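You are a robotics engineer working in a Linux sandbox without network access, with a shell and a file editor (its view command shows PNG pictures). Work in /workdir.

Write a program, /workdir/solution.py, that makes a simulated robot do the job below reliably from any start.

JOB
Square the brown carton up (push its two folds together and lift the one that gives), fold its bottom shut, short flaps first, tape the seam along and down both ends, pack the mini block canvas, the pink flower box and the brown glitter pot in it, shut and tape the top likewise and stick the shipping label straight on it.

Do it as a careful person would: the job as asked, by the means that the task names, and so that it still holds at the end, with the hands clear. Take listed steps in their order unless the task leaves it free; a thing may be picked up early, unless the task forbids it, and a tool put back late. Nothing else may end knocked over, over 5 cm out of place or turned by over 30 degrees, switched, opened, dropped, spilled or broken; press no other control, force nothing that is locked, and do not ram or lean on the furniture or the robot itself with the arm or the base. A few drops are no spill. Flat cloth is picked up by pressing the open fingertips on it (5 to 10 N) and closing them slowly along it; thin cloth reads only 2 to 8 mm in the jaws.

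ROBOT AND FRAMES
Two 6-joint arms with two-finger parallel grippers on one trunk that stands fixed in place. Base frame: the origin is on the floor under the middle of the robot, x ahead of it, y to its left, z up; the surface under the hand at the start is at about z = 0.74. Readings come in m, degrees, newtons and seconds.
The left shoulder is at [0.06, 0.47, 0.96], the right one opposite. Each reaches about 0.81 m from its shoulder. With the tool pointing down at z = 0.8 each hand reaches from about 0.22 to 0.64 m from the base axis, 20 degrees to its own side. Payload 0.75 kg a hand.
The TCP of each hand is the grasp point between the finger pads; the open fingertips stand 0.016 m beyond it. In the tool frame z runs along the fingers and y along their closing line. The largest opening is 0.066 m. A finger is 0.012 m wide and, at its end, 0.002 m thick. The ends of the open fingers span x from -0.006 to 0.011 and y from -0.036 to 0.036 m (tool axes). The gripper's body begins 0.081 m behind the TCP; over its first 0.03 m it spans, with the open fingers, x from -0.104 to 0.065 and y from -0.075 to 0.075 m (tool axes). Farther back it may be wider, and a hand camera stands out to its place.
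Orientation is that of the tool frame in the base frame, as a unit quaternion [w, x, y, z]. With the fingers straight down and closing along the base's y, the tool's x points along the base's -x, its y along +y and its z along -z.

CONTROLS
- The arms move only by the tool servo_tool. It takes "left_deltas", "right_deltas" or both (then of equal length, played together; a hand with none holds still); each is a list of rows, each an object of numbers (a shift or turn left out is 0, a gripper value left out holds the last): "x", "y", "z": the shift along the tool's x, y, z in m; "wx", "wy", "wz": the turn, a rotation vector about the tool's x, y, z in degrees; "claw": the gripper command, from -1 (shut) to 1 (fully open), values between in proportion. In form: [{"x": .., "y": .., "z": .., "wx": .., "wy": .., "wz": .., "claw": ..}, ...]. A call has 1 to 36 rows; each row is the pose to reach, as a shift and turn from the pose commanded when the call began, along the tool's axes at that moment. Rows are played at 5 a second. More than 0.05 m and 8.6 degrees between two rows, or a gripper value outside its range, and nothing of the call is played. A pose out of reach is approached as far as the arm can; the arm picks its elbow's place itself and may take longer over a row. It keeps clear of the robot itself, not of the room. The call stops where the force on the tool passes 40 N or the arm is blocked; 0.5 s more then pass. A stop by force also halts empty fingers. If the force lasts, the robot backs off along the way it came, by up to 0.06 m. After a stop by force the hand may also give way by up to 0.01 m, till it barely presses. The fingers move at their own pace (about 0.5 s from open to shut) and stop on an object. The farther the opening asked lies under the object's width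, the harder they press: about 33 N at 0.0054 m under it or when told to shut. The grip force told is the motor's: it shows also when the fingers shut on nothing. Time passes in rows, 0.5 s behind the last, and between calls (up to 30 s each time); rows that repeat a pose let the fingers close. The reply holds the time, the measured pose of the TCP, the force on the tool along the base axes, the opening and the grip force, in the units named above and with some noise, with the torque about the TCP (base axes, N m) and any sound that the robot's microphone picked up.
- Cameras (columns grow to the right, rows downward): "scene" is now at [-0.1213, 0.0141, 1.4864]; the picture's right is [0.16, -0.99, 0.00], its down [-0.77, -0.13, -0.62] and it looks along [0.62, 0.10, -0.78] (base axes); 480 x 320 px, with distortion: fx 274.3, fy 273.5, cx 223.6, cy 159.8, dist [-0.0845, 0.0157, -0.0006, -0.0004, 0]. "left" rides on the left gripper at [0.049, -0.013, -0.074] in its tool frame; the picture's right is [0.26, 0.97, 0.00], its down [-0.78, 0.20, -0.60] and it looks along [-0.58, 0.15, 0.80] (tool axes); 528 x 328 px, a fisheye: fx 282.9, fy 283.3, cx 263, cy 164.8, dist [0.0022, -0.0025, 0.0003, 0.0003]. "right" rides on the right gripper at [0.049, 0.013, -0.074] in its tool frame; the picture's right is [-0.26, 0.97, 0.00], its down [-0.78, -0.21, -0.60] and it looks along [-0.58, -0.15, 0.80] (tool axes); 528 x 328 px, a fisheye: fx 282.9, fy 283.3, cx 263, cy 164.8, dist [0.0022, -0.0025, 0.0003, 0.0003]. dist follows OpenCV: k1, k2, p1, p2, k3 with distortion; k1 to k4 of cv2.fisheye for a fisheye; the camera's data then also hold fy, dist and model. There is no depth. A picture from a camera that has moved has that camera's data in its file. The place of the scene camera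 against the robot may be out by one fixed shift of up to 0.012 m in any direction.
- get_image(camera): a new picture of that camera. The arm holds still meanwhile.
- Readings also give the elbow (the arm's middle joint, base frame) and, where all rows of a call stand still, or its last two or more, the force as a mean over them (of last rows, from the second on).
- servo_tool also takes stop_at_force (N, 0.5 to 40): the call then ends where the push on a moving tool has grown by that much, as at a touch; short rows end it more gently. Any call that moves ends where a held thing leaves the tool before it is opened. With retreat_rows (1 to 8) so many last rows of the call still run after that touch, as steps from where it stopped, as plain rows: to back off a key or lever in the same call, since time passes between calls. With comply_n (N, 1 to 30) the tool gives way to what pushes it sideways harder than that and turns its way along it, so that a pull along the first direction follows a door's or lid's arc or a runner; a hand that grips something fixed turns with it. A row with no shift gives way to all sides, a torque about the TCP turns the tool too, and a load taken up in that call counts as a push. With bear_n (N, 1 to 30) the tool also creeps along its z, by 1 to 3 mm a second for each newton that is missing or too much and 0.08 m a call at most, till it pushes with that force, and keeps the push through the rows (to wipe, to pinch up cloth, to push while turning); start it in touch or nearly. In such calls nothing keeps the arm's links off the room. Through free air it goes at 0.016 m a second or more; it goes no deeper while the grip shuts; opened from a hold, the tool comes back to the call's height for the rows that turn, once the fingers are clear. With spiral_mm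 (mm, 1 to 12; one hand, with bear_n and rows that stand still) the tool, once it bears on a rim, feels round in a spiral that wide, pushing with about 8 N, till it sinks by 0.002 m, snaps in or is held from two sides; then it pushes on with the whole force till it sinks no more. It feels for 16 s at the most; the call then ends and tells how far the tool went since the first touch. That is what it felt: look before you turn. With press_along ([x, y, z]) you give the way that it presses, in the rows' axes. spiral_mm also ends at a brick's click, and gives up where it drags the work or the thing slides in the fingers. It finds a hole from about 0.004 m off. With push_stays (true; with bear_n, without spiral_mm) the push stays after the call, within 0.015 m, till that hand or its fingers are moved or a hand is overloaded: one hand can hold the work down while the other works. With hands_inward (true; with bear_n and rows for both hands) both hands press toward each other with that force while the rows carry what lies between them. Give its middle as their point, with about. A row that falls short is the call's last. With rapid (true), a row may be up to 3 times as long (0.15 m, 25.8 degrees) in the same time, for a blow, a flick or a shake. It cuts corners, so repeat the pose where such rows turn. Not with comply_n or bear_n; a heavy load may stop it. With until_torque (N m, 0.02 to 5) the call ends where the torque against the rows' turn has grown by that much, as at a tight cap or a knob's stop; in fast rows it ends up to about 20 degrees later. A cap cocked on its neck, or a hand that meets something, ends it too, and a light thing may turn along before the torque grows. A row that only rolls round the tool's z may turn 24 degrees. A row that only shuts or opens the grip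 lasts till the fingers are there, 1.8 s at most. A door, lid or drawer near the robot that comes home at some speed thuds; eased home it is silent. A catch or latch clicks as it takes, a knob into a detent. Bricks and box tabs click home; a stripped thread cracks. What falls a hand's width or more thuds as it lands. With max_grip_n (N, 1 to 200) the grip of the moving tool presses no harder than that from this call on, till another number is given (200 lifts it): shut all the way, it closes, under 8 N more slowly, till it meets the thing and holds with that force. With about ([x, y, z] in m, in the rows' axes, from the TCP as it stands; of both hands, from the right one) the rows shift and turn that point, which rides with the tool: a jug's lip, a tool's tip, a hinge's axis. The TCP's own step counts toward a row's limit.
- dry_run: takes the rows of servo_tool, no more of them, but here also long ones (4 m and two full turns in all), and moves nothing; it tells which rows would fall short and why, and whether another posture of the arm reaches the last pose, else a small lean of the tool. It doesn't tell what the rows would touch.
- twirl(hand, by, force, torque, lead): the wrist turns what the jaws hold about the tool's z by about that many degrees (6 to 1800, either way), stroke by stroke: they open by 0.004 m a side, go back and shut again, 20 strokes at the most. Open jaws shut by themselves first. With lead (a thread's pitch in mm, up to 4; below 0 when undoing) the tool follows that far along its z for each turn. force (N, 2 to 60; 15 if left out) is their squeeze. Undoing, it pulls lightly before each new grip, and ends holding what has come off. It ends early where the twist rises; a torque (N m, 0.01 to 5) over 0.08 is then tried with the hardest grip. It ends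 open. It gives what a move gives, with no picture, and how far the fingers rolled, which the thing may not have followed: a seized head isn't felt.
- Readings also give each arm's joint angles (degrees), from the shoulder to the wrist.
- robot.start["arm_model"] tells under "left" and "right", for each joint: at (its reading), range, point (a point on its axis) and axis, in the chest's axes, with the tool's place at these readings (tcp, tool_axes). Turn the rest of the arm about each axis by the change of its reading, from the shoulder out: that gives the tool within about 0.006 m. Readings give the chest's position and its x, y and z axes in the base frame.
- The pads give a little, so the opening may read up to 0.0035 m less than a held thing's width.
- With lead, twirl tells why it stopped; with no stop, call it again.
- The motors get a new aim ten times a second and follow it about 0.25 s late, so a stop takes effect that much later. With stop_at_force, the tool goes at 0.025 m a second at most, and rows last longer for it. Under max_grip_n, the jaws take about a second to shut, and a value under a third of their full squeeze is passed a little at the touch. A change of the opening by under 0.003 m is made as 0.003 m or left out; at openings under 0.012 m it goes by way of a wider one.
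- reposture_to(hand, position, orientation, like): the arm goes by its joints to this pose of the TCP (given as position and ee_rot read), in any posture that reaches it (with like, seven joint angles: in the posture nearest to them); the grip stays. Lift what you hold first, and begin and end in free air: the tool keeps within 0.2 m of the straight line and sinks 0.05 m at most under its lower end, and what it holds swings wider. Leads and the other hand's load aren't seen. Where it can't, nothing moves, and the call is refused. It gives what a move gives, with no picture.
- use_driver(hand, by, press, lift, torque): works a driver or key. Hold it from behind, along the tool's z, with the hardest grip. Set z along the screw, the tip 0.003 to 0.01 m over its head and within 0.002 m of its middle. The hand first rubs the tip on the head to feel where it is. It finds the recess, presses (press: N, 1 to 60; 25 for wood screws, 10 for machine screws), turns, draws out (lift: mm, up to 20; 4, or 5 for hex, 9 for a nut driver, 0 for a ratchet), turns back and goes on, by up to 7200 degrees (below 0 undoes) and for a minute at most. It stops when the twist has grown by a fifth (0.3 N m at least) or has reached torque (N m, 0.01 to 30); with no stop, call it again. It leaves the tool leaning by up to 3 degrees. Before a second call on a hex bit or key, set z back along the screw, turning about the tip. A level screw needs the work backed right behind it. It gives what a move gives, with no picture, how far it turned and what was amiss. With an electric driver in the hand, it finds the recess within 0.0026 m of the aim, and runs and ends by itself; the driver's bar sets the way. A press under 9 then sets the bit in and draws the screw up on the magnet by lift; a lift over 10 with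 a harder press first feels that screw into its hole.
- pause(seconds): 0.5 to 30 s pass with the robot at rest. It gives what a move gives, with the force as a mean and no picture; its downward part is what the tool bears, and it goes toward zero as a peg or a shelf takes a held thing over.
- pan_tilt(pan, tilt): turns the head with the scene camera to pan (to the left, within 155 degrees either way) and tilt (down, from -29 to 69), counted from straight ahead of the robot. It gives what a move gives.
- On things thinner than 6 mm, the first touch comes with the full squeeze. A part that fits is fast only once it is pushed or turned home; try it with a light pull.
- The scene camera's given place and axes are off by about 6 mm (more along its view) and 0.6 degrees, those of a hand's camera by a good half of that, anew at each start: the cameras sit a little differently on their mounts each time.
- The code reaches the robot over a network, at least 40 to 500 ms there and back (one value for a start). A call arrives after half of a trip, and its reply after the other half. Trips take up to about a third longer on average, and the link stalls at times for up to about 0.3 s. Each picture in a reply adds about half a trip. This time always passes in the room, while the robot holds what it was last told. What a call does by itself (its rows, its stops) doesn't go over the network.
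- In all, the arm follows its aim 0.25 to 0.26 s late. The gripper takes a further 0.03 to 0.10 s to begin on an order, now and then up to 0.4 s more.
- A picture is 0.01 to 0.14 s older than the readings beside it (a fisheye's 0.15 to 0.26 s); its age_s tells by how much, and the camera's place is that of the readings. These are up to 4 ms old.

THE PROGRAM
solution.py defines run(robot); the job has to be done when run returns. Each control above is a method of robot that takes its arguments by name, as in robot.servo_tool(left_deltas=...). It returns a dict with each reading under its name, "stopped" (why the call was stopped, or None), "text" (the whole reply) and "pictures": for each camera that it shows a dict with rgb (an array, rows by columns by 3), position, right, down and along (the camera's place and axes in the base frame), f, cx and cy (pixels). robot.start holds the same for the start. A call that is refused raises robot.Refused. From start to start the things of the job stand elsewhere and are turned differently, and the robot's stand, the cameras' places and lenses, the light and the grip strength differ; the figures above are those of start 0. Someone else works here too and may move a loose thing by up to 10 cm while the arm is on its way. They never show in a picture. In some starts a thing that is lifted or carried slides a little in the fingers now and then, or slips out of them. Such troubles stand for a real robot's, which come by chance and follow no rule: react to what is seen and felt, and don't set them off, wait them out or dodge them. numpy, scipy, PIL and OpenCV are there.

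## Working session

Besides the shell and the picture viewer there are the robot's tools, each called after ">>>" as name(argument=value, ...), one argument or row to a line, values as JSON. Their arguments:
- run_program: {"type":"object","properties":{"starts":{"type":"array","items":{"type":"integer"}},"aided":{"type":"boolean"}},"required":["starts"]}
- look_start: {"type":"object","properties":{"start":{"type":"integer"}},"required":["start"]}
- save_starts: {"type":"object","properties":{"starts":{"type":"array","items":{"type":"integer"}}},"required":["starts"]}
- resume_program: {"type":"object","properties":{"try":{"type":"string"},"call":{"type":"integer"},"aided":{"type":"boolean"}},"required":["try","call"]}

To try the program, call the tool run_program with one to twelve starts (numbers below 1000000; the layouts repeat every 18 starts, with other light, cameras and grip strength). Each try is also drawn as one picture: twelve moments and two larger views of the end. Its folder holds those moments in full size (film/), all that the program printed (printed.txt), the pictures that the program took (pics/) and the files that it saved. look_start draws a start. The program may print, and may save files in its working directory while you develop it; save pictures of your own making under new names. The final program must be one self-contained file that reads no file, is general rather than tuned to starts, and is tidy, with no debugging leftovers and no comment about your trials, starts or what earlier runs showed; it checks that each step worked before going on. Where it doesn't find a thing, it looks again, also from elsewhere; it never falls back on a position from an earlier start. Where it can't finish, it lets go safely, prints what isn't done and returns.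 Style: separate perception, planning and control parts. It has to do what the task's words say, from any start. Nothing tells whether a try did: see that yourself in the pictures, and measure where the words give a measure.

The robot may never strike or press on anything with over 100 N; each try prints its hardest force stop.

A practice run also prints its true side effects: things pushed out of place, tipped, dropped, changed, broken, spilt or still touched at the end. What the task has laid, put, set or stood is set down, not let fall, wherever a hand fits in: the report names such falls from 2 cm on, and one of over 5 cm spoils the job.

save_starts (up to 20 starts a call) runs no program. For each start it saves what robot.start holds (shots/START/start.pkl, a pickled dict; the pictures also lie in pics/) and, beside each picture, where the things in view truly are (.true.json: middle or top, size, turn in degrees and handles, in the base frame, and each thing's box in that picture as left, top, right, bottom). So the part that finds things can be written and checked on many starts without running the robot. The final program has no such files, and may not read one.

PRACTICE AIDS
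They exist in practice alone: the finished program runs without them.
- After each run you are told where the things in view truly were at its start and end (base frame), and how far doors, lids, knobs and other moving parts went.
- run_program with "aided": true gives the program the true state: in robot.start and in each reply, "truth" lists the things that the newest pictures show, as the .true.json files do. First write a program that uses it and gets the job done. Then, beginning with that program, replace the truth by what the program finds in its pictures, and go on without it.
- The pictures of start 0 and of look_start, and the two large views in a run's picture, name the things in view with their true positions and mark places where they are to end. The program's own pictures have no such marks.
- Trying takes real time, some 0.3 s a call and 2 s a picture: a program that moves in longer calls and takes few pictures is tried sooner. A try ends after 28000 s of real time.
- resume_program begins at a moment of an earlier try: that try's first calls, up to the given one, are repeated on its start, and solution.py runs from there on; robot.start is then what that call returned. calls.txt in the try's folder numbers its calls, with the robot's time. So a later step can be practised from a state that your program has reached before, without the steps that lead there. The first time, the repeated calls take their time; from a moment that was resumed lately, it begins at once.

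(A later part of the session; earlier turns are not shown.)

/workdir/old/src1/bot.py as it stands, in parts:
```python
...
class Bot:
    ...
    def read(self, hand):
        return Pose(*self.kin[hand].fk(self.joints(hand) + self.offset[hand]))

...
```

```bash
cd /workdir && cat src/ways.py
```

```text
# ======================================================================================
# Planning: the ways of the hands for each step
# ======================================================================================

OPEN_TIP, SHUT_TIP = (0.002, 0, 0.016), (0.002, 0, 0.014)


def dragging(thing, goal, lean, spots):
    """Hands press on the flat or lying carton, at spots along it, and slide it over the table; flat, if goal is."""
    high, top = (np.vstack(place.solids())[:, 2].max() for place in (thing, goal))

    def pose(hand, place, z, force=0.0):
        start, p, end = (at_height(at.p + heading(at.yaw) * spots[hand], z) for at in (thing, place, goal))
        way = unit(end - start)
        lag = way * 0.008 * (place is goal)
        return tip_at(p + lag, tool(place.yaw - 115 - 35 * SIDE[hand], lean), OPEN_TIP, OPEN, force * (0.3 * way - Z))

    def hands(*stops, **pace):
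        return leg(**{hand: [pose(hand, *stop) for stop in stops] for hand in spots}, **pace)

    return [hands((thing, high + 0.06)), hands((thing, top + 0.005), (thing, top - 0.004, 5), step=0.012),
            hands((goal, top - 0.004, 5), step=0.01, hold=1), hands((goal, top + 0.01), (goal, top + 0.1), step=0.02)]


FOLD_GAPS, SQUEEZE = {"left": 0.005, "right": 0.014}, 19.0


def at_fold(hand, fold, yaw, inward, z, lean, wider=0.0):
    """The hand's front fingertip that far from the left fold and at that height; its rear one is lower."""
    side, gap = SIDE[hand], FOLD_GAPS[hand] + wider
    R = rot(Z, yaw - 90) @ rot(X, -side * lean) @ tool(0)
    return tip_at(at_height(fold - heading(yaw) * inward, TABLE + z), R, (0.002, -side * (gap / 2 + 0.002), 0.014), gap)


def squaring(flat, spot, goal, lifts=(0.0, 0.0), gape=0.0):
    """The hands squeeze the folds of the flat carton, at spot along them, and raise the right one, which may gape.

    Meanwhile they bring the middle of the left fold to goal and turn the carton to face the robot.
    The right hand goes on far beyond square, so that the tube stays square. On the way back it rolls over,
    which levers its fingertip out of the card's edge.
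    """
    first, last = flat.fold + heading(flat.yaw + 90) * spot, goal - X * spot

    def hands(angle, force=0.0, off=0.0, rise=0.0, lean=30):
        t, span = ramp(angle, 30, 80), vec(LENGTH + WIDTH * cos(angle), WIDTH * sin(angle))
        fold, yaw = first + (last - first) * t, flat.yaw + (90 - flat.yaw) * t
        push = unit(span) * force * np.interp(angle, (8, 15, 30, 50), (1, 0.65, 0.35, 0.2))
        low = np.interp(angle, (12, 20, 30), (0.0035, 0.010, 0.019))
        high = max(0.0078 + gape, BOARD + span[1] - 0.005 * ramp(angle, 30, 80))
        left = at_fold("left", fold, yaw, 0.001 - off, low + rise + lifts[0], np.interp(angle, (50, 90), (30, 52)))
        right = at_fold("right", fold, yaw, span[0] - 0.001 + off, high + rise + lifts[1], lean, 2 * gape)
        along = heading(yaw) * push[0] * ramp(angle, 110, 80)
        return left._replace(push=-along), right._replace(push=along - Z * push[1])

    def raising(angles, step):
        return leg(*map(list, zip(*(hands(angle, SQUEEZE) for angle in angles))), step=step, hold=2)

    return [leg(*hands(0, 0, 0.013, 0.055)), leg(*hands(0, 0, 0.01, 0.001), step=0.012, hold=2), leg(*hands(0), step=0.003),
            raising((0, 0, 4, 8, 12), 0.006), raising((20, 25, 30), 0.012), raising(range(35, 96, 5), 0.012),
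            leg(left=[hands(95, 0, 0.04, 0.02)[0], at_fold("left", last, 90, -0.13, 0.2, 40)]),
            leg(right=[hands(angle, SQUEEZE)[1] for angle in range(100, 137, 4)], step=0.012, hold=3),
            leg(right=[hands(angle, lean=np.interp(angle, (92, 120), (-25, 30)))[1] for angle in range(132, 91, -4)], step=0.012),
            leg(right=[hands(92, 0, 0.006, 0.012, -25)[1], hands(92, 0, 0.015, 0.06, -25)[1]], step=0.01)]


def unhooking(pose, yaw):
    """From where squaring has ended early, the right hand lowers the fold, levers its fingertip out and lifts off."""
    tip, R = pose.p + pose.R @ SHUT_TIP, at_fold("right", ZERO, yaw, 0, 0, -25).R
    if tip[2] < TABLE + 0.11:
        tip = at_height(tip, TABLE + 0.035)
    return [leg(right=[tip_at(tip + Z * z - heading(yaw) * off, R, SHUT_TIP) for off, z in ((0, 0), (0.006, 0.012), (0.015, 0.06))],
                step=0.01)]


NEXT_UP = {"back": "bottom", "bottom": "front", "front": "top"}
# How far beyond and above its middle the carton is held when it is set down with that side up.
GRIPS = {"bottom": (0.035, 0), "front": (0, 0.033), "top": (0.03, 0.04)}


def hugging(carton, goal, left_pitch=6, right_pitch=13):
    """The hands take the carton by its end walls, lift it, and set it down as goal, which may be a quarter turn on.

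    At the end their fingers lie side by side, pitched down.
    """
    roll, grip = (0, (0, 0.038)) if goal.up == carton.up else (90, GRIPS[goal.up])
    pitches, turn = {"left": left_pitch, "right": right_pitch}, wrap(goal.yaw - carton.yaw)
    outline = np.vstack(carton.solids()) - carton.p

    def pose(hand, t, lift, off, force=0.0):
        R = rot(Z, turn * t) @ rot(carton.along, roll * t)
        along = R @ carton.along
        centre = at_height(carton.p + (goal.p - carton.p) * t, TABLE + lift - (outline @ R[2]).min())
        back = rot(along, -roll * (1 - t))
        out, down, pitch = along * SIDE[hand], back @ -Z, pitches[hand]
        z, x = down * sin(pitch) - out * cos(pitch), down * cos(pitch) + out * sin(pitch)
        p = centre + back @ (np.cross(along, Z) * grip[0] + Z * grip[1]) + out * (END + off)
        return tip_at(p, np.column_stack([x, np.cross(z, x), z]), OPEN_TIP, OPEN, -out * force)

    held = (-0.004, 7)
    return [both(lambda hand: pose(hand, 0, 0.03, 0.04)), both(lambda hand: pose(hand, 0, 0, 0.02), hold=1),
            both(lambda hand: [pose(hand, 0, 0, 0), pose(hand, 0, 0, *held)], step=0.006, hold=2),
            both(lambda hand: pose(hand, 0, 0.02, *held), step=0.01),
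            both(lambda hand: [pose(hand, t, 0.02, *held) for t in np.linspace(0, 1, 10)], step=0.02, turn=5, hold=1),
            both(lambda hand: pose(hand, 1, 0, *held), step=0.006, hold=2),
            both(lambda hand: [pose(hand, 1, 0, 0), pose(hand, 1, 0, 0.02)], step=0.008),
            both(lambda hand: pose(hand, 1, 0.02, 0.035))]


def righting(carton):
    return hugging(carton, Carton.resting(carton.p - X * 0.03, 97, "top", 90, carton.flaps))


def at_tails(carton, hand, far, high):
    """The hand's camera looks at the end wall on its side."""
    side = SIDE[hand]
    return [leg(**{hand: looking(hand, carton.at(side * (END + far), 0, LID + high), carton.at(side * END, 0, LID - 0.02))})]


def over_opening(carton):
    """The right hand's camera looks down into the open carton."""
    return [leg(right=looking("right", carton.at(-0.07, 0, LEGS + 0.15), carton.at(0.01, 0, -LID)))]


def on_flap(out, hinge, angle, radius, off):
    """A point outside a flap that is folded in by angle, and the flap's outward normal."""
    normal = out * cos(angle) + Z * sin(angle)
    return hinge + (Z * cos(angle) - out * sin(angle)) * radius + normal * off, normal


def pushing_flap(out, hinge, angle, radius, lean, off=0.002, force=0.0):
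    """Open fingers side by side on a flap. They do not slide on it as long as they are about square to it."""
    p, normal = on_flap(out, hinge, angle, radius, off)
    tip = np.interp(angle + lean - 90, (-25, 25), (-0.003, 0.0065)), 0, 0.016
    return tip_at(p, tool(bearing(-out), lean), tip, OPEN, -normal * force)


def flap_force(angle):
    return np.interp(angle, (0, 15, 60, 90), (0, 4.7, 4.7, 6))


def counter_force(angle):
    """What the other hand has to bear of the push on a flap."""
    return flap_force(angle) * max(0.0, cos(angle) - 0.2 * sin(angle))


def folding_short(carton, hand):
    """A hand pushes in the short flap on its side; the other hand holds against it, near the hinge of the other one.

    The carton would shear or tip if the fingers slid, so both hands begin square to the card.
    """
    out, angles = carton.along * SIDE[hand], range(0, 96, 5)
    standing = carton.flaps[carton.upper, "short"][HANDS.index(OTHER[hand])] < 15

    def pushing(angle, off=0.002, force=0.0):
        lean = np.interp(angle, (8, 45), (81, 45))
        radius = np.interp(angle, (58, 82), (0.064, 0.042))
        return pushing_flap(out, carton.at(SIDE[hand] * (END - BOARD / 2), 0, SHORT_HINGE), angle, radius, lean, off, force)

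    def holding(off, force=0.0):
        hinge = carton.at(-SIDE[hand] * END, 0, SHORT_HINGE)
        return pushing_flap(-out, hinge, 0, 0.028 if standing else -0.012, 81, off, force)

    def hands(pushes, holds, **pace):
        return leg(**{hand: pushes, OTHER[hand]: holds}, **pace)

    return [hands(pushing(0, 0.03), holding(0.03)), hands(pushing(0), holding(0), step=0.01, hold=1),
            hands([pushing(a, force=flap_force(a)) for a in angles], [holding(0, counter_force(a)) for a in angles], step=0.01, hold=2),
            leg(**{hand: [pushing(a) for a in range(95, 39, -11)]}, step=0.015),
            hands(shifted(pushing(40), (out + Z) * 0.06), holding(0.035))]


def pinching(carton, side, gap, z):
    """The fingers astride an end wall. From above they come farther out, so as to meet the flap's face and not its edge."""
    s = END - BOARD / 2 + np.interp(gap, (0.04, OPEN), (0.004, 0.013)) - gap / 2 + 0.012 * ramp(z, 0, 0.03)
    return tip_at(carton.at(side * s, 0.01, SHORT_HINGE + z), tool(carton.yaw - 90, 8), (0.002, 0, 0.015), gap)


def creasing(carton, side):
    """The right hand pinches a short flap against its wall, after which it stays below the long flaps."""
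    def pose(gap, z):
        return pinching(carton, side, gap, z)

    return [leg(right=pose(OPEN, 0.12)), leg(right=pose(OPEN, 0.03)),
            leg(right=[pose(OPEN, 0), pose(OPEN, -0.03)], step=0.01, hold=1),
            leg(right=[pose(gap, -0.03) for gap in np.linspace(0.06, 0.02, 7)]), leg(right=pose(0.011, -0.03), hold=12),
            leg(right=[pose(gap, -0.025) for gap in np.linspace(0.016, OPEN, 6)] + [pose(OPEN, 0.03), pose(OPEN, 0.12)], step=0.02)]


def folding_long(carton):
    """The right hand pushes the near long flap in and holds it down; then the left hand pushes in the far one.

    Before that the left hand holds against the right one, low on the far flap.
    """
    away, angles = np.cross(carton.along, Z), range(0, 91, 5)

    def near(angle, off=0.002, force=0.0):
        return pushing_flap(-away, carton.at(0.04, BOARD / 2 - FLANK, LONG_HINGE), angle, 0.064, np.clip(86 - angle, 10, 76), off, force)

    def far(angle, radius=0.062, off=0.003, force=0.0):
        p, normal = on_flap(away, carton.at(0.055, FLANK - BOARD / 2, LONG_HINGE), angle, radius, off)
        return tip_at(p, tool(max(carton.yaw + 150, 262), np.interp(angle, (0, 90), (72, 60))), SHUT_TIP, 0.0, -normal * force)

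    return [leg(shifted(far(0, off=0.035), carton.along * 0.08 + Z * 0.02), shifted(near(0, 0.02), Z * 0.05)),
            leg(far(0, 0.038, 0.025), near(0, 0.015)), leg(far(0, 0.038), near(0), step=0.008, hold=1),
            leg([far(0, 0.038, force=counter_force(a)) for a in angles], [near(a, force=flap_force(a)) for a in angles], step=0.008),
            leg([far(0, 0.038, 0.012), far(0, off=0.012)], [near(90, force=7)] * 2, step=0.012),
            leg(left=[far(a, force=np.interp(a, (0, 15, 45, 70), (0, 8.5, 7, 5.7))) for a in angles[:-1]], step=0.008, hold=2),
            leg([far(a) for a in range(80, 29, -10)], [near(a) for a in range(80, 29, -10)], step=0.012),
            leg(shifted(far(30), away * 0.02 + carton.along * 0.05 + Z * 0.08),
                shifted(near(30), -away * 0.02 - carton.along * 0.05 + Z * 0.08))]


def folding(carton):
    return folding_short(carton, "left") + folding_short(carton, "right")


def holding_shut(carton, z, force=0.0):
    """The left hand's open fingers astride the seam, so far from the left end that the gun does not tip the carton."""
    return tip_at(carton.at(0.048, 0, LID + z), tool(min(carton.yaw + 180, 277), 52), (0.0065, 0, 0.016), OPEN, -Z * force)


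def holding_corner(carton, z, force=0.0):
    """The left hand's shut fingers on the far left corner, where the gun can pass them."""
    return tip_at(carton.at(0.065, 0.062, LID + z), tool(carton.yaw + 145, 60), (0.0065, 0, 0.014), 0.0, -Z * force)


def pressing_shut(carton):
    return [leg(left=holding_shut(carton, 0.1)), leg(left=holding_shut(carton, 0.055)),
            leg(left=[holding_shut(carton, 0.02, 5), holding_shut(carton, 0, 13)], step=0.008, hold=2)]


def pressing_corner(carton):
    return [leg(left=[holding_corner(carton, 0), holding_corner(carton, 0, 16)], step=0.008, hold=2)]


def grasp_of(item, turn, lean, tilt=0.0):
    """The fingers astride an item, leaning along it and tilted across it about their tips."""
    yaw, z = item.yaw + turn, max(0.0265, item.size[2] - 0.004) + 0.003 * ramp(abs(tilt), 8, 16)
    tilting = rot(heading(yaw), tilt)
    return Pose(item.p + Z * (z - 0.013) + tilting @ Z * 0.013, tilting @ tool(yaw, lean), OPEN)


def before(grasp, back=0.1):
    """Where the hand's camera has a clear view of what the hand is about to take."""
    return shifted(grasp, grasp.R @ vec(0.025, 0, -back))


def picking(hand, item, *how):
    grasp = grasp_of(item, *how)
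    above = shifted(grasp, unit(Z - grasp.R[:, 1] * grasp.R[2, 1]) * 0.035)
    return [leg(**{hand: before(grasp)}), leg(**{hand: above}, hold=1), leg(**{hand: grasp}, step=0.01, hold=1)]


def carrying(hand, item, goal, *how):
    """From the grasp of an item to where it stands as goal."""
    start, end = (grasp_of(place, *how)._replace(gap=None) for place in (item, goal))
    return [leg(**{hand: shifted(start, Z * 0.048)}, step=0.015), leg(**{hand: shifted(end, Z * 0.048)}),
            leg(**{hand: [shifted(end, Z * 0.012), end]}, step=0.012, hold=2)]


STOWING_LEAN = 12
# Each item's tilt across the carton, which sets it beside the middle with the hand in the middle; and the height of its bed.
BEDS = {"mini block canvas": (24, 0.012), "pink flower box": (-14, 0.012), "brown glitter pot": (-14, 0.044)}


def stowing(carton, item, aside=0.0):
    """The right hand lowers an item between the standing flaps.

    The hand's rail only just fits between them, so the hand sways to bring first its lower end in and then the other one.
    """
    tilt, bed = BEDS[item.name]
    R, across = rot(carton.along, tilt) @ tool(carton.yaw, STOWING_LEAN), np.cross(carton.along, Z)
    rest = bed + (grasp_of(item, 0, 0).p - item.p)[2] * cos(tilt) + item.size[1] / 2 * sin(abs(tilt)) - LID
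    first, second = (LEGS + 0.006 - 0.075 * (cos(tilt) + end * sin(abs(tilt))) for end in (-1, 1))

    def pose(z, sway=0.0):
        return Pose(carton.at(-0.004, 0.0875 * R[:, 2] @ across + sway * np.sign(tilt) + aside, z), R)

    return [leg(right=pose(LEGS + 0.06, 0.004), hold=2),
            leg(right=[pose(LEGS + 0.025, 0.004), pose(first + 0.012, -0.007), pose(first - 0.01, -0.007),
                       pose(second + 0.012, 0.009), pose(second - 0.01, 0.009)], step=0.007),
            leg(right=pose(rest + 0.012), step=0.01), leg(right=pose(rest), step=0.005, hold=2)]


def holding_gun(held, gun):
    """The pose of the hand that has the gun so in its fingers, for the gun to be in that place."""
    R = gun.R @ held.R.T
    return Pose(gun.p - R @ held.p, R)


def taking_gun(gun):
    grasp = holding_gun(Gun.held(), gun)._replace(gap=0.053)
    return [leg(right=before(grasp, 0.12)._replace(gap=OPEN)), leg(right=shifted(grasp, Z * 0.045), hold=1),
            leg(right=grasp, step=0.012, hold=2)]


def rolling(carton, held, s, z, tilt, along=0.0, up=0.0, n=0.0):
    """The gun's roller at s along the seam, n across it and z above the lid, its handle raised by tilt, pushing along and up."""
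    R = np.column_stack([-carton.along, np.cross(carton.along, np.cross(Z, carton.along)), np.cross(Z, carton.along)]) @ rot(Z, -tilt)
    pose = holding_gun(held, Gun(carton.at(s, n, LID + z) - R @ Gun.ROLLER, R))
    return pose._replace(push=carton.along * along + Z * up)


ROLLED = END + 0.012  # where the roller is when it touches an end wall
MOST_PRY = 18
TAPE_WAY = {  # arguments for rolling
    "hover": [(-0.15, 0.06, 70), (-0.085, 0.035, 70)],
    "come": [(-0.16, 0.03, 74), (-0.15, -0.053, 76, 0, 0, -0.003)],
    "touch": [(-ROLLED, z, 76, force, 0, -0.003) for z, force in ((-0.054, 0), (-0.054, 6), (-0.053, 6))],
    "climb": [(-ROLLED, z, 76, 6, 1.5, -0.003) for z in (-0.042, -0.03, -0.018)],
    "mount": [(-ROLLED, -0.005, 74, 5, 3, -0.003), (-ROLLED, 0.022, 72, 0, 3), (-0.108, 0.022, 68, 1, 0, 0.003),
              (-0.106, 0.012, 68, 1, -7, 0.004), (-0.062, 0.012, 68, 2, -7, 0.004)],
    "cross": [(0.02, 0.012, 60, 2, -7), (0.085, 0.012, 50, 2, -6)],
    "round": [(0.108, 0.012, 45, 2, -5), (0.112, 0.013, 45, 2, -1), (0.138, 0.01, 40, 1)],
    "cut": [(ROLLED, z, tilt, -7, 0, 0.005) for z, tilt in ((-0.052, 36), (-0.05, 44), (-0.048, 50), (-0.044, 56))],
    "leave": [(0.155, -0.04, 45), (0.17, 0.04, 70), (0.05, 0.1, 70), (-0.12, 0.06, 65)]}


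def descent(tilt):
    """The way down the left end. The lower the gun's handle is, the harder the jaws can press its roller on."""
    return [(0.14, -0.016, tilt + 4, 0, 0, 0.003), (ROLLED, -0.018, tilt, 0, 0, 0.003),
            *((ROLLED, z, tilt, -5, 0, 0.004) for z in (-0.018, -0.018, -0.021, -0.029, -0.037, -0.045, -0.052))]


def taping(carton, slip, tilt=26):
    """The gun's whole way. It goes down the left end twice, the second time with the jaws pried."""
    *coming, cut, leave = TAPE_WAY.values()
    ways = [(way, 0) for way in coming] + [(descent(tilt), 0), (descent(tilt), MOST_PRY), (cut, 0), (leave, 0)]
    return [leg(right=[rolling(carton, Gun.held(*slip, pry), *place) for place in way]) for way, pry in ways]


def sealing(carton):
    """What the hands have to reach while the seam is taped."""
    return [leg(left=[holding_shut(carton, 0), holding_corner(carton, 0)])] + taping(carton, ZERO)


def laying_down(gun, slide, droop, turn):
    """The gun is set down; if its nose has sunk, that touches first and the table raises it."""
    pose = holding_gun(Gun.held(slide, 0, turn), gun)
    rise = 0.2 * sin(max(0.0, droop))
    return [leg(right=shifted(pose, Z * (rise + 0.05))), leg(right=shifted(pose, Z * (rise + 0.015)), step=0.015),
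            leg(right=pose, step=0.006, hold=2)]


LABEL_BITE = 0.018


def taking_label(label, skew):
    """The left hand's fingers go above and below the free end of the label, at skew to it, and then draw it off its feeder."""
    def pose(inward, z=0.0, gap=None):
        return tip_at(label.at((inward - Label.HALF[0], 0, z)), tool(label.yaw + skew, 74, 90), SHUT_TIP, gap)

    return [leg(left=pose(-0.05, 0.05, 0.025)), leg(left=pose(-0.02), hold=1), leg(left=pose(LABEL_BITE), step=0.008, hold=2),
            leg(left=[pose(0, 0.005), pose(-0.03, 0.01), pose(-0.09, 0.02), pose(-0.1, 0.1)], step=0.008)]


def label_on(carton):
    """The label in its place, lengthwise on the near long flap."""
    return Label(carton.at(0, -0.03, LID), carton.yaw)


def labelling(label, skew=0):
    """The left hand lays the label down, far end first; the right hand holds it while the left one lets go, and presses it on."""
    def laying(s, z, lean, gap=None):
        return tip_at(label.at((s, 0, z)), tool(label.yaw + 180 + skew, lean, 90), SHUT_TIP, gap)

    def holding(s, z, force=0.0):
        return tip_at(label.at((s, 0, z + 0.004)), tool(label.yaw - 30, 26, -30), OPEN_TIP, 0.04, -Z * force)

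    def dabbing(s, z, force=0.0):
        return tip_at(label.at((s, 0, z)), tool(label.yaw, 5), OPEN_TIP, 0.04, -Z * force)

    return [leg(laying(0.05, 0.11, 70), holding(-0.1, 0.1)),
            leg(left=[laying(0.033, 0.07, 70), laying(0.033, 0.055, 70), laying(0.038, 0.04, 70), laying(0.042, 0.025, 68),
                      laying(0.044, 0.012, 65)], step=0.008, hold=1),
            leg(right=holding(-0.045, 0.05)), leg(right=[holding(-0.04, 0.004), holding(-0.04, -0.001, 9)], step=0.008, hold=2),
            leg(left=[laying(0.044, 0.012, 65, 0.012)] * 3 + [laying(0.075, 0.012, 65), laying(0.12, 0.06, 65)], step=0.008),
            leg(laying(0.2, 0.12, 65), holding(-0.04, 0.03)),
            *(leg(right=[dabbing(s, 0.014), dabbing(s, 0.004), *[dabbing(s, -0.001, 6)] * 3, dabbing(s, 0.014)], step=0.008)
              for s in np.linspace(-0.048, 0.048, 6)),
            leg(right=dabbing(0.048, 0.1))]


# ======================================================================================
# Planning: where the work is done
# ======================================================================================

CARTON, GUN, LABEL, LEAFLET = "brown carton", "tape gun", "shipping label", "leaflet"
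ITEMS = tuple(Item.SIZES)
SQUARING_GOAL, LYING_SPOT = vec(0.40, -0.06, TABLE), vec(0.41, -0.18, TABLE)
# Places for the carton (x, y and yaw), and the plans that the hands have to reach there.
Site = namedtuple("Site", "places plans")
FOLDING = Site(list(itertools.product((0.385, 0.4), (-0.185, -0.17), (98, 95, 101))), [folding])
TAPING = Site(list(itertools.product((0.382,), (-0.205, -0.192, -0.218), (113, 110, 116))), [folding_long, sealing])
LYING = Site(list(itertools.product((0.42, 0.405), (-0.185, -0.17, -0.155), (94, 90, 98))), [righting])
PACKING = Site(FOLDING.places, [lambda carton, name=name: stowing(carton, Item(ZERO, 0, name)) for name in ITEMS[:2]])
LABELLING = Site(TAPING.places + FOLDING.places, [lambda carton: labelling(label_on(carton))])
OUT_OF_THE_WAY = [(apart((x, y), (0.36, 0.14)), vec(x, y, TABLE), yaw) for x in (0.34, 0.38, 0.42, 0.46)
                  for y in np.arange(0.12, 0.34, 0.04) for yaw in (-20, -60)]
RELAY_ROOM = [Block.spanning((0.28, -0.04, TABLE), (0.40, 0.07, 1.0))]
WORK_ROOM = [Block.spanning((0.25, -0.32, TABLE), (0.55, -0.015, 1.0)),
             Block.spanning((-0.14, -0.10, 0), (0.17, 0.10, 0.2)).placed(vec(0.39, -0.18, TABLE), rot(Z, 112))]


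def nearness(blocks, others):
    points = np.vstack([block.points(0.02) for block in blocks])
    return min(other.distance(points).min() for other in others)


def moved(old, new):
    """By how much a thing's place has changed, with a degree counted as a millimetre."""
    return max(apart(old.p, new.p), abs(wrap(new.yaw - old.yaw)) / 1000)


def leeway(item, swept, hand):
    """How far an item stays off the blocks that the carton sweeps and the points that a hand passes."""
    return min(item.blocks()[0].distance(hand).min(), nearness(item.blocks(), swept + WORK_ROOM))


def clearing(planner, flat, items):
    """Where to slide the flat carton before it is squared up; and the room needed for both, as arguments for leeway."""
    def cost_of(goal):
        return 0.2 * (goal is not flat) + moved(flat, goal) + max(0.0, abs(goal.yaw - 90) - 10) / 15

    fixed = planner.blocks(ignore=("table", CARTON) + ITEMS)
    best, top = None, -np.inf
    goals = [Flat(vec(x, y, TABLE), yaw) for x in (0.39, 0.41, 0.43) for y in np.arange(-0.23, -0.1, 0.02) for yaw in (86, 95)]
    for goal in sorted([flat] + goals, key=cost_of):
        cost, by = cost_of(goal), vec(*(goal.p - flat.p)[:2], goal.yaw - flat.yaw)
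        if 1 - cost <= top + 0.05:
            break
        swept = [flat.nudged(by * t).blocks()[0] for t in (0.25, 0.5, 0.75, 1)] if by.any() else []
        if swept and any(nearness(swept, [block]) < min(0.012, nearness(flat.blocks(), [block]) - 0.001) for block in fixed):
            continue
        for spot in (0, 0.03, -0.03):
            plan = squaring(goal, spot, SQUARING_GOAL)
            value = planner.worth(plan, ("table", CARTON) + ITEMS, top + cost) - cost - abs(spot)
            if value > top:
                line = planner.track("left", joined(plan)["left"]).joints[::2]
                room = swept, np.vstack([planner.body("left", q, FOLD_GAPS["left"])[0] for q in line])
                value -= 0.3 * sum(leeway(item, *room) < 0.008 for item in items)
                if value > top:
                    best, top = (goal, room), value
    if best is None:
        raise Trouble("there is no room to square the carton up")
    return best


def suitability(planner, carton, site):
    return min(planner.worth(make(carton), (CARTON,)) for make in site.plans)


def best_hug(planner, carton, up, site):
    """How best to set the carton down at a site, with that side up: the worth, and the arguments for hugging."""
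    goals = [Carton.resting(vec(x, y, 0), yaw, up, 90, carton.flaps) for x, y, yaw in site.places]
    costs = [k / 50 - min(0.6, suitability(planner, goal, site)) for k, goal in enumerate(goals)]
    options = [(cost - min(costs) + (left + right - 16) / 25, goal, left, right)
               for cost, goal in zip(costs, goals) for left in (6, 14)[:1 + (up == carton.up)] for right in (10, 13, 16)]
    return planner.best(options, lambda *how: hugging(carton, *how), (CARTON,))


def grasp_options(item, turns=(0, 180)):
    turns = np.arange(0, 360, 30) if item.round else turns
    tilts = {0: 0.0, 8: 0.3, -8: 0.3, 16: 0.45, -16: 0.45}
    return [(lean / 150 + cost, turn, lean, tilt) for turn in turns for lean in (10, 22, 35) for tilt, cost in tilts.items()]


def moving(planner, hand, item, places):
    """How best to move an item to one of the places (cost, point, yaw): its worth, the item there and the grasp."""
    def plan(goal, *how):
        return picking(hand, item, *how) + carrying(hand, item, goal, *how)

    others = planner.blocks(ignore=("table", "platform", item.name))
    grasps = [(cost + 1 - planner.worth(picking(hand, item, *how), (item.name,)), *how) for cost, *how in grasp_options(item)]
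    options = []
    for cost, turn, lean, tilt in sorted(grasps)[:4]:
        for extra, p, yaw in places:
            goal = item._replace(p=p, yaw=yaw - turn)
            room = nearness(goal.blocks(), others)
            if room > 0.01:
                options.append((cost + extra + max(0.0, 0.03 - room) * 20, goal, turn, lean, tilt))
    if not options:
        raise Trouble(f"there is no room to put the {item.name}")
    return planner.best(options, plan, (item.name,))


def relays(planner, item):
    """Places where the left hand can leave an item for the right one: their cost, point and yaw."""
    places = [(vec(x, y, TABLE), yaw) for x in (0.335, 0.31, 0.36) for y in (0.015, 0.03, 0.0) for yaw in (15, 0)]
    worth = [planner.worth(picking("right", item._replace(p=p, yaw=yaw), 0, STOWING_LEAN), ITEMS) for p, yaw in places]
    return [(1 - value + k / 100, p, yaw) for k, (value, (p, yaw)) in enumerate(zip(worth, places)) if value > 0]
```

```bash
cd /workdir && python3 - <<'E'
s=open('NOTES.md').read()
s=s.replace("26 & 19 (FEEDER moved 8 cm toward robot during approach, hand hit it, label stuck to finger) failed.","26 & 19 (label grip read 4.3 mm, feeder was dragged 8 cm during the pull, 40 N stop, label stuck to finger) failed.")
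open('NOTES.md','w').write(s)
E
cat t_lab.py; python3 t_lab.py 2>&1 | tail -40; grep -n "class Label" -A32 src/things.py; cat src/bot.py
```

```text
import pickle,glob,re,sys
for d in sorted(glob.glob('runs/1??_start*')):
    if d<'runs/105': continue
    try: T=open(d+'/log.txt').read().split('== take_label')[1]; f=open(d+'/rec.pkl','rb')
    except Exception: continue
    n0=int(re.search(r'n=(\d+)',T)[1]); n=0; g=None
    while True:
        try: name,k,o=pickle.load(f)
        except Exception: break
        if name in('note','start'): continue
        n+=1
        if n>n0 and 'max_grip_n' in k: g=o['left_finger_gap']; break
    sk=re.search(r'choose \S+ \[(.*?)\]',T); e=re.findall(r'label.*err\[\s*(-?\d+)',T.split('==')[0]); fin=re.findall(r'label (\[.*\]) (\d+) s',T)[-1]; c=re.findall(r'carton (\[.*?\]) (\d+) s',T)[-1]
    print(d[5:].replace('_start','/'),'gap',g,'skew',sk and sk[1],'err',e[:3],'turn',int(fin[1])-int(c[1]),end=' | ')
105/0 gap 0.0 skew None err ['-2', '-1'] turn 0 | 105/2 gap 0.0 skew None err ['2', '2'] turn 0 | 105/3 gap 0.0011 skew None err ['4', '5'] turn 1 | 106/6 gap 0.0002 skew None err ['-4', '-3'] turn -1 | 106/7 gap 0.0 skew None err ['0', '3'] turn 1 | 106/9 gap 0.0001 skew None err ['-1', '-0'] turn 0 | 107/10 gap 0.0 skew None err ['-1', '1'] turn -1 | 107/14 gap 0.0 skew None err ['0', '0'] turn 0 | 107/5 gap 0.0 skew None err ['-1', '1'] turn 0 | 108/12 gap None skew None err ['1', '2', '1'] turn -102 | 108/16 gap 0.0 skew None err ['2', '3'] turn 0 | 108/4 gap 0.0003 skew None err ['-8', '-6'] turn 2 | 109/1 gap 0.0035 skew -22.5 err ['3', '3', '5'] turn -3 | 109/11 gap 0.0016 skew -0.0 err ['2', '2', '3'] turn 0 | 109/15 gap 0.0 skew -0.0 err ['-5', '-5', '-3'] turn 0 | 109/8 gap 0.0014 skew -22.5 err ['-5', '-5', '-3'] turn -3 |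 110/13 gap 0.0003 skew -0.0 err ['-0', '-1', '1'] turn 0 | 111/22 gap 0.0002 skew -0.0 err ['-6', '-6', '-4'] turn 0 | 111/29 gap 0.0 skew -0.0 err ['1', '1', '3'] turn 2 | 111/8 gap 0.0003 skew -15.0 err ['-5', '-5', '-3'] turn -1 | 112/19 gap 0.0043 skew -22.5 err ['3', '3', '5'] turn -112 | 112/23 gap 0.0 skew -0.0 err ['1', '1', '3'] turn 0 | 112/26 gap 0.0043 skew -15.0 err ['-2', '-2', '-1'] turn -110 | 112/27 gap 0.0018 skew -0.0 err ['-1', '-1', '1'] turn 0 | 112/30 gap 0.0 skew -30.0 err ['-2', '-2', '0'] turn -3 | 240:class Label(Placed):
241-    """The shipping label by its middle; its length runs along yaw, away from the end that stands off its feeder."""
242-    HALF, FED = vec(0.057, 0.038, 0), TABLE + 0.075
243-    colour = "white"
244-
245-    def nudged(self, x):
246-        return Label(*super().nudged(x))
247-
248-    def solids(self):
249-        return [self.at(CORNERS[::2] * self.HALF)]
250-
251-    def blocks(self):
252-        """Its feeder, and its end that stands off that."""
253-        return [Block.spanning(low, high).placed(self.p, self.R)
254-                for low, high in (((-0.034, -0.06, -0.075), (0.086, 0.06, 0)), ((-0.057, -0.038, -0.012), (0, 0.038, 0)))]
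255-
256-
257-class Leaflet(Placed):
258-    """The board with the instructions, by the middle of its foot; it leans back along yaw."""
259-    HALF, HIGH, BACK = 0.21, 0.265, 0.095
260-    colour = "board"
261-
262-    def nudged(self, x):
263-        return Leaflet(*super().nudged(x))
264-
265-    def solids(self):
266-        return [self.at([(x, y, z) for x, z in ((0, 0), (self.BACK, self.HIGH)) for y in (-self.HALF, self.HALF)])]
267-
268-    def blocks(self):
269-        slope = math.degrees(math.atan2(self.BACK, self.HIGH))
270-        board = Block.spanning((0, -self.HALF, 0), (0.1, self.HALF, self.HIGH / cos(slope)))
271-        return [board.placed(self.p, self.R @ rot(Y, slope))]
# ======================================================================================
# Control
# ======================================================================================

# Stops that a move may go on after: words in their reason, and how often.
SPRINGING, STRAINING = ("left the tool", 12), ("passed its limit|blocked", 2)


class Bot:
    """Moves the hands through true poses in the base frame, making up for the give, sag and friction of the joints."""
    GIVE = vec(0.8, 0.29, 0.3, 1.0, 1.3, 5.4)  # degrees for each N m
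    SAG = vec(0, 0.156, 0.12, 0.6, 0.45, 0)
    FRICTION = vec(0.17, 0.08, 0.33, 0.15, 0.17, 0.12)  # degrees
    LOADED_FRICTION = vec(0, 0.1, 0, 0, 0, 0)
    LEAD = 5.8  # degrees that a command may lie beyond its joint, well short of where the arm counts as blocked

    def __init__(self, robot):
        self.robot = robot
        self.now = dict(robot.start)
        self.plain = {hand: Arm(hand) for hand in HANDS}  # the arms as the robot takes them to be
        self.arms = dict(self.plain)
        self.heard = ""
        self.command, self.goal, self.slide, self.push, self.burden = {}, {}, {}, {}, {}
        for hand in HANDS:
            self.bear(hand)
            self.resync(hand)

    def bear(self, hand, weight=0.0, centre=ZERO, contact=ZERO):
        """Tells what the hand holds: its weight, its centre and the point that pushes (tool axes)."""
        self.burden[hand] = weight, centre, contact

    def readings(self, hand):
        """The joint readings, made finer by the reading of the tool's pose."""
        near = vec(*self.now[hand + "_joint angles"])[[0, 1, 3, 4, 5, 6]]
        w, x, y, z = self.now[hand + "_ee_rot"]
        q = self.plain[hand].ik(vec(*self.now[hand + "_position"]), Rotation.from_quat([x, y, z, w]).as_matrix(), near)
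        return q if np.abs(q - near).max() < 0.5 else near

    def where(self, hand):
        return Pose(*self.arms[hand].fk(self.readings(hand) + self.arms[hand].offset))

    def posture(self, hand):
        """The true joint angles that the arm aims at."""
        return self.goal[hand] + self.arms[hand].offset

    def aim(self, hand):
        return Pose(*self.arms[hand].fk(self.posture(hand)), None, self.push[hand])

    def gap(self, hand):
        return self.now[hand + "_finger_gap"]

    def listen(self):
        """What was heard since the last time of asking."""
        heard, self.heard = self.heard, ""
        return heard

    def resync(self, hand):
        """Works out the commanded joint angles from the readings and the load on the motors."""
        arm, q = self.arms[hand], self.readings(hand)
        _, _, points, axes = arm.chain(q)
        load = np.r_[np.cross(axes, points[3] - points)[:3] @ self.now[hand + "_ft_force"],
                     axes[3:] @ self.now[hand + "_ft_torque"]]
        self.command[hand] = q - self.GIVE * load - self.SAG * arm.weight(q)
        self.goal[hand], self.slide[hand], self.push[hand] = q, np.zeros(6), ZERO

    def commands(self, hand, rows):
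        """For each row: the joint command, its goal, the way that the joints slide and the push."""
        arm, last, slide, out = self.arms[hand], self.goal[hand], self.slide[hand], []
        held, centre, contact = self.burden[hand]
        for q, _, push in rows:
            q = q - arm.offset
            p, R, points, axes = arm.chain(q)
            effort = np.cross(axes, p + R @ contact - points) @ push
            effort *= self.LEAD / max(self.LEAD, np.abs(self.GIVE * effort).max())
            effort += np.cross(axes, p + R @ centre - points) @ Z * held
            weight = arm.weight(q)
            slide, last = np.clip(slide + (q - last) / 0.2, -1, 1), q
            friction = slide * (self.FRICTION + self.LOADED_FRICTION * abs(weight))
            out.append((q - self.SAG * weight + self.GIVE * effort + friction, q, slide, push))
        return out

    def call(self, name, **arguments):
        try:
            reply = getattr(self.robot, name)(**arguments)
        except self.robot.Refused as refusal:
            raise Trouble(f"the robot refused {name}: {refusal}") from refusal
        self.heard += "".join(line for line in reply["text"].splitlines() if line.startswith("heard"))
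        self.now.update(reply)

    def picture(self, camera):
        self.call("get_image", camera=camera)
        return View(self.now["pictures"][camera], self.readings(camera) if camera in HANDS else None)

    @staticmethod
    def delta(origin, pose, gap):
        values = np.r_[origin[1].T @ (pose[0] - origin[0]), np.degrees(rotvec(origin[1].T @ pose[1]))]
        row = dict(zip(("x", "y", "z", "wx", "wy", "wz"), map(float, values)))
        return row if gap is None else dict(row, claw=float(np.clip(2 * gap / OPEN - 1, -1, 1)))

    def play(self, rows, despite=("", 0), **options):
        """rows: for each hand a list of (true joint angles, gap, push). Returns why it stopped, or None."""
        commands = {hand: self.commands(hand, r) for hand, r in rows.items()}
        poses = {hand: [self.plain[hand].fk(c[0]) for c in commands[hand]] for hand in rows}
        total, i, escapes = max(map(len, rows.values())), 0, 0
        while i < total:
            origin = {hand: self.plain[hand].fk(self.command[hand]) for hand in rows}
            deltas, served, j = {hand: [] for hand in rows}, [], i
            while j < total and len(served) < 30:
                if j > i and any(angle_between(origin[hand][1], poses[hand][j][1]) > 115 for hand in rows):
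                    break
                legs = {hand: (poses[hand][j - 1] if j > i else origin[hand], poses[hand][j]) for hand in rows}
                n = max(pieces(a, b, 0.049, 8.4) for a, b in legs.values())
                for hand, (a, b) in legs.items():
                    deltas[hand] += [self.delta(origin[hand], between(a, b, (k + 1) / n), rows[hand][j][1]) for k in range(n)]
                served += [j] * n
                j += 1
            self.call("servo_tool", **{hand + "_deltas": d for hand, d in deltas.items()}, **options)
            why = self.now["stopped"] or ("a row fell short" if "out of reach" in self.now["text"] else None)
            if why:
                self.restart(rows)
                escape = re.search(rf"row (\d+).*({despite[0]})", why)
                if not escape or escapes == despite[1]:
                    return why
                i, escapes = min(served[int(escape[1]) - 1] + 1, total - 1), escapes + 1
                continue
            for hand in rows:
                self.command[hand], self.goal[hand], self.slide[hand], self.push[hand] = commands[hand][j - 1]
            i = j
        return None

    def restart(self, moving):
        """A stop makes both arms go slack; one that was only pressing on something presses again."""
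        pressing = {hand: [(self.posture(hand), None, self.push[hand])] * 3 for hand in HANDS
                    if hand not in moving and self.push[hand].any()}
        for hand in HANDS if self.now["stopped"] else moving:
            self.resync(hand)
        if pressing:
            self.play(pressing)

    def move(self, step=0.027, turn=6.0, hold=0, despite=("", 0), **ways):
        """ways: for each hand a pose or a list of poses, joined by straight lines; the hands keep in step."""
        ways = {hand: [self.aim(hand)] + (way if isinstance(way, list) else [way]) for hand, way in ways.items()}
        rows = {hand: [] for hand in ways}
        last = {hand: self.posture(hand) for hand in ways}
        for k in range(1, max(map(len, ways.values()))):
            n = max(max(pieces(w[k - 1], w[k], step, turn), math.ceil(np.linalg.norm(w[k].push - w[k - 1].push) / 3))
                    for w in ways.values())
            t, dt = 0.0, 1 / n
            while t < 1 - 1e-6:
                u = min(t + dt, 1.0)
                q = {hand: self.arms[hand].ik(*between(w[k - 1], w[k], u), last[hand]) for hand, w in ways.items()}
                if max(np.abs(q[hand] - last[hand]).max() for hand in ways) > 10 and dt > 0.1 / n:
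                    dt /= 2
                    continue
                for hand, w in ways.items():
                    if self.arms[hand].margin(q[hand]) < min(-2, self.arms[hand].margin(last[hand]) - 0.1):
                        raise Trouble(f"the {hand} hand does not reach {np.round(w[k].p, 2)}")
                    rows[hand].append((q[hand], w[k].gap, w[k - 1].push * (1 - u) + w[k].push * u))
                last, t, dt = q, u, min(2 * dt, 1 / n)
        return self.play({hand: r + r[-1:] * hold for hand, r in rows.items()}, despite)

    def shift(self, hand, *offsets, **pace):
        return self.move(**{hand: [shifted(self.aim(hand), by) for by in offsets]}, **pace)

    def grip(self, hand, gap, rows=3, force=200):
        return self.play({hand: [(self.posture(hand), gap, self.push[hand])] * rows}, STRAINING, max_grip_n=force)

    def travel(self, hand, stops, gap, pace=1.0, hold=2):
        """Goes by the joints through the given postures."""
        stops = [self.posture(hand)] + list(stops)
        rows = []
        for start, end in zip(stops, stops[1:]):
            line = joint_line(start, end)
            poses = [self.arms[hand].fk(q) for q in line]
            cost = [max(0.01, np.linalg.norm(b[0] - a[0]) / 0.04, np.abs(dq).max() / 8, angle_between(a[1], b[1]) / 7.5)
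                    for a, b, dq in zip(poses, poses[1:], np.diff(line, axis=0))]
            spent = np.r_[0, np.cumsum(cost)] / pace
            for mark in np.linspace(0, spent[-1], math.ceil(spent[-1]) + 1)[1:]:
                rows.append((vec(*(np.interp(mark, spent, angles) for angles in line.T)), gap, ZERO))
        why = self.play({hand: rows + rows[-1:] * hold})
        miss = self.readings(hand) - self.goal[hand]
        if not why and np.abs(miss).max() < 3:  # in free air a miss shows that the command is not quite the one reckoned
            self.command[hand] = self.command[hand] + 0.3 * miss
        return why

    def swing_to(self, hand, q):
        """Has the robot itself take the arm to a posture, for where rows cannot lead it."""
        read = q - self.arms[hand].offset
        p, R = self.plain[hand].fk(read)
        x, y, z, w = Rotation.from_matrix(R).as_quat()
        self.call("reposture_to", hand=hand, position=p.tolist(), orientation=[w, x, y, z],
                  like=np.insert(read, 2, 0).tolist())
        self.resync(hand)
```

```bash
cd /workdir && cat dev/dbg.py | head -120; for r in 112_start26 112_start19; do grep -n "== take_label" runs/$r/log.txt | head -2; done
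```

```text
import pickle, builtins, time, traceback, base64, zlib
np.set_printoptions(precision=3, suppress=True, linewidth=220)
_LOG = open("log.txt", "w")
def log(*a):
    builtins.print(*a, file=_LOG, flush=True)
class Rec:
    """wraps the robot, records all replies"""
    def __init__(self, robot):
        self.r = robot; self.start = robot.start; self.Refused = robot.Refused
        self.f = open("rec.pkl", "wb"); self.n = 0; self.T = {t['name']: t for t in robot.start.get('truth') or []}; self.last={}
        pickle.dump(("start", {}, robot.start), self.f)
    def __getattr__(self, name):
        fn = getattr(self.r, name)
        def call(**k):
            out = fn(**k); self.n += 1
            if name=='get_image': self.last={t['name']: t for t in out.get('truth') or []}
            self.T.update({t['name']: t for t in out.get('truth') or []})
            o = dict(out)
            if name != 'get_image': o.pop('pictures', None)
            pickle.dump((name, {a: v for a, v in k.items() if 'deltas' not in a}, o), self.f); self.f.flush()
            if out.get('stopped') or 'out of reach' in out['text']: log('   !! call', self.n, 'STOP', (out.get('stopped') or 'short')[:110])
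            return out
        return call
    def note(self, *a):
        pickle.dump(("note", {}, a), self.f); self.f.flush()
def st(b, tag="", hands=HANDS):
    s = f"   [{tag}] t={b.now['time']:.0f} n={b.robot.n}"
    for h in hands:
        p, R = b.where(h)[:2]; a = b.aim(h)
        s += f" | {h[0]} {p} e{np.round((p-a[0])*1000)} r{angle_between(R,a[1]):.1f} F{np.round(b.now[h+'_ft_force'])} g{b.gap(h)}"
    log(s, b.heard)
LOCAL={'':(0,-.08175,0),' back wall':(0,.08175,0),' left wall':(.11175,0,0),' right wall':(-.11175,0,0)}
PIV={}
for e,u in (('bottom',-1),('top',1)):
    PIV.update({f' front {e} flap':(0,-.08175,u*.0555),f' back {e} flap':(0,.08175,u*.0555),f' left {e} flap':(.11175,0,u*.052),f' right {e} flap':(-.11175,0,u*.052)})
def truebox(T):
    A,B=[],[]; s=''
    for n,t in sorted(T.items()):
        k=n.replace('brown carton','')
        if k in LOCAL: A.append(LOCAL[k]); B.append(t['centre'])
        if k in PIV and 'pivot' in t: A.append(PIV[k]); B.append(t['pivot'])
        if 'now' in t and abs(t['now'])>6: s+=f" {''.join(w[0] if w!='bottom' else 'B' for w in k.split())}={t['now']:.0f}"
    if len(A)<3: return None,None,s
    A,B=np.array(A),np.array(B)
    M=Rotation.align_vectors(B-B.mean(0),A-A.mean(0))[0].as_matrix()
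    return B.mean(0)-M@A.mean(0),M,s
def against(T,name,a):
    t=T.get({GUN:'red tape gun',LEAFLET:'carton leaflet'}.get(name,name)); s=''
    if isinstance(a,Carton):
        c,M,s=truebox(T)
        if c is None: return s
        yaw=bearing(M[:,0]); s=f' tilt{angle_between(rot(Z,wrap(a.yaw-yaw))@M,a.axes):.0f}'+s
    elif not t: return ''
    elif isinstance(a,Flat): c,yaw=np.array(t['centre'])+.08*heading(t['yaw']),t['yaw']+180; c[2]=TABLE
    else:
        c,yaw=np.array(t['centre']),t['yaw']+(0 if name==GUN else 90)
        if name in ITEMS: c[2]=t['foot_top_z'][0]
        if name==LEAFLET: c=at_height(c-heading(yaw)*.0965,TABLE)
    return f" err{np.round((a.p-c)*1000)} {0 if getattr(a,'round',0) else wrap(a.yaw-yaw,180):.0f}"+s
_locate=locate
def locate(shot,thing,*a,**k):
    out=_locate(shot,thing,*a,**k); locate.last=(thing,out,shot.view.fisheye); return out
_best_hug=best_hug
def best_hug(pl,c,up,site):
    t0=time.time(); v,a=_best_hug(pl,c,up,site); log('   hug',up,f'suit{suitability(pl,a[0],site):.1f}',round(v,2),a[0].p[:2],round(a[0].yaw),a[1:],f'{time.time()-t0:.0f}s'); return v,a
_taped=taped
def taped(*a):
    v=_taped(*a); log('   tape',np.round(v*100).astype(int)); return v
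_area=area_inside
def area_inside(sh,c,col):
    log('   inside',{k:round(_area(sh,c,k)*1e4) for k in('teal','pink','orange')}); return _area(sh,c,col)
_off=off_seam
def off_seam(*a):
    off_seam.last=_off(*a); return off_seam.last
class Dev(Job):
    loud=False; probe=False
    def spot(self,name,shot,*a,**k):
        out=super().spot(name,shot,*a,**k); old,(t,sc),fe=locate.last; self.bot.robot.note('spot',name,type(old).__name__,tuple(old),tuple(t),sc)
        log(f"   see n={self.bot.robot.n} {name[-6:]}{'*' if fe else ''} {t.p[:2]} {t.yaw:.0f} s{sc:.2f}"+against(self.bot.robot.last,name,t)+('' if out else ' MISS'))
        return out
    def true_held(self):
        P=self.bot.where('right'); g=self.bot.robot.last.get('red tape gun')
        if not g: return None
        c=P.R.T@(g['centre']-P.p); d=P.R.T@(np.array(g['centre'])-g['handles'][0])
        return Gun(c,tool(0,math.degrees(math.atan2(d[2],-d[0]))).T)
    def look_at_gun(self,*a):
        ok=super().look_at_gun(); a=self.true_held()
        if a: self.bot.robot.note('held',tuple(a),tuple(self.bot.where('right'))[:2])
        log('   gun slip',np.round(self.slip*(1000,1,1)),round(self.drift*1000),a and f"true lean {math.degrees(math.atan2(a.R[2,0],-a.R[0,0]))-35:.0f} {np.round((a.R.T@a.p+Gun.GRIP)*1000)}"); return ok
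    def sure(self,*a):
        v=super().sure(*a); log(f'   sure {v:.2f}',truebox(self.bot.robot.last)[2]); return v
    def recognise(self,*c):
        super().recognise(*c); t=self.carton; log(f"   recognised n={self.bot.robot.n} {getattr(t,'up','flat')} {t.p[:2]} {t.yaw:.0f} a{getattr(t,'angle',0):.0f}"+against(self.bot.robot.last,CARTON,t))
    def recover(self):
        import sys; e=sys.exc_info()[1]; isinstance(e,Trouble) or log(traceback.format_exc()); log(f'TROUBLE n={self.bot.robot.n} t={self.bot.now["time"]:.0f}',e); print('trouble:',str(e)[:60]); super().recover(); log(f'   recovered n={self.bot.robot.n}')
    def roll(self,places,*a):
        h=super().roll(places,*a); P=self.bot.where('right'); c=self.carton; r=P.p+P.R@Gun.held(*self.slip,self.pry).at(Gun.ROLLER)-c.at(0,0,LID); e=places[-1]
        log('   roll',np.round(e,3),'->',np.round(vec(r@c.along,r@np.cross(c.along,Z),r[2])*1000),np.round(self.bot.now['right_ft_force']),f"g{self.bot.gap('right')*1e4-218:.0f}p{self.pry:.0f}"*int(e[0]>.12),h.replace('heard: ',' '))
        if self.bot.robot.T:
            if e[1:4]==(-.018,76,6) or (len(e)>3 and e[3]==-5 and (len(places)>1 or e[1]==-.052)) or 'snap' in h: tp(self)
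        self.e=e
        return h
    def steer(self):
        d=self.drift; super().steer(); self.bot.robot.note('seam',self.e,tuple(self.carton),self.slip,self.drift,self.pry)
        log(f"   roll steer -> [n{off_seam.last*1e3:.0f} d{self.drift*1e3:.0f}] []")
        if self.bot.robot.T: tp(self)
    def feel_table(self,h,p):
        v=super().feel_table(h,p); log('   lift',h,round(v*1000,1)); return v
    def follow(self,plan,**k):
        for i,l in enumerate(plan):
            super().follow([l],**k)
            if self.loud: st(self.bot,f'leg{i}',list(l.ways))
    def choose(self,options,make,ignore=()):
        options=list(options)
        t0=time.time(); v,a=self.planner.best(options,make,ignore); log('   choose',round(v,2),[x.p[:2].tolist()+[round(x.yaw)] if hasattr(x,'yaw') else x for x in a],f'{time.time()-t0:.0f}s')
        return super().choose([(0,*a)],make,ignore)
    def make_room(self):
        if BLOB and getattr(self,'roomy',0): return
        super().make_room(); self.roomy=1; self.save('open')
    def peek(self,tag='',cam='scene'):
338:== take_label t=1304 n=722
274:== take_label t=1161 n=634
```

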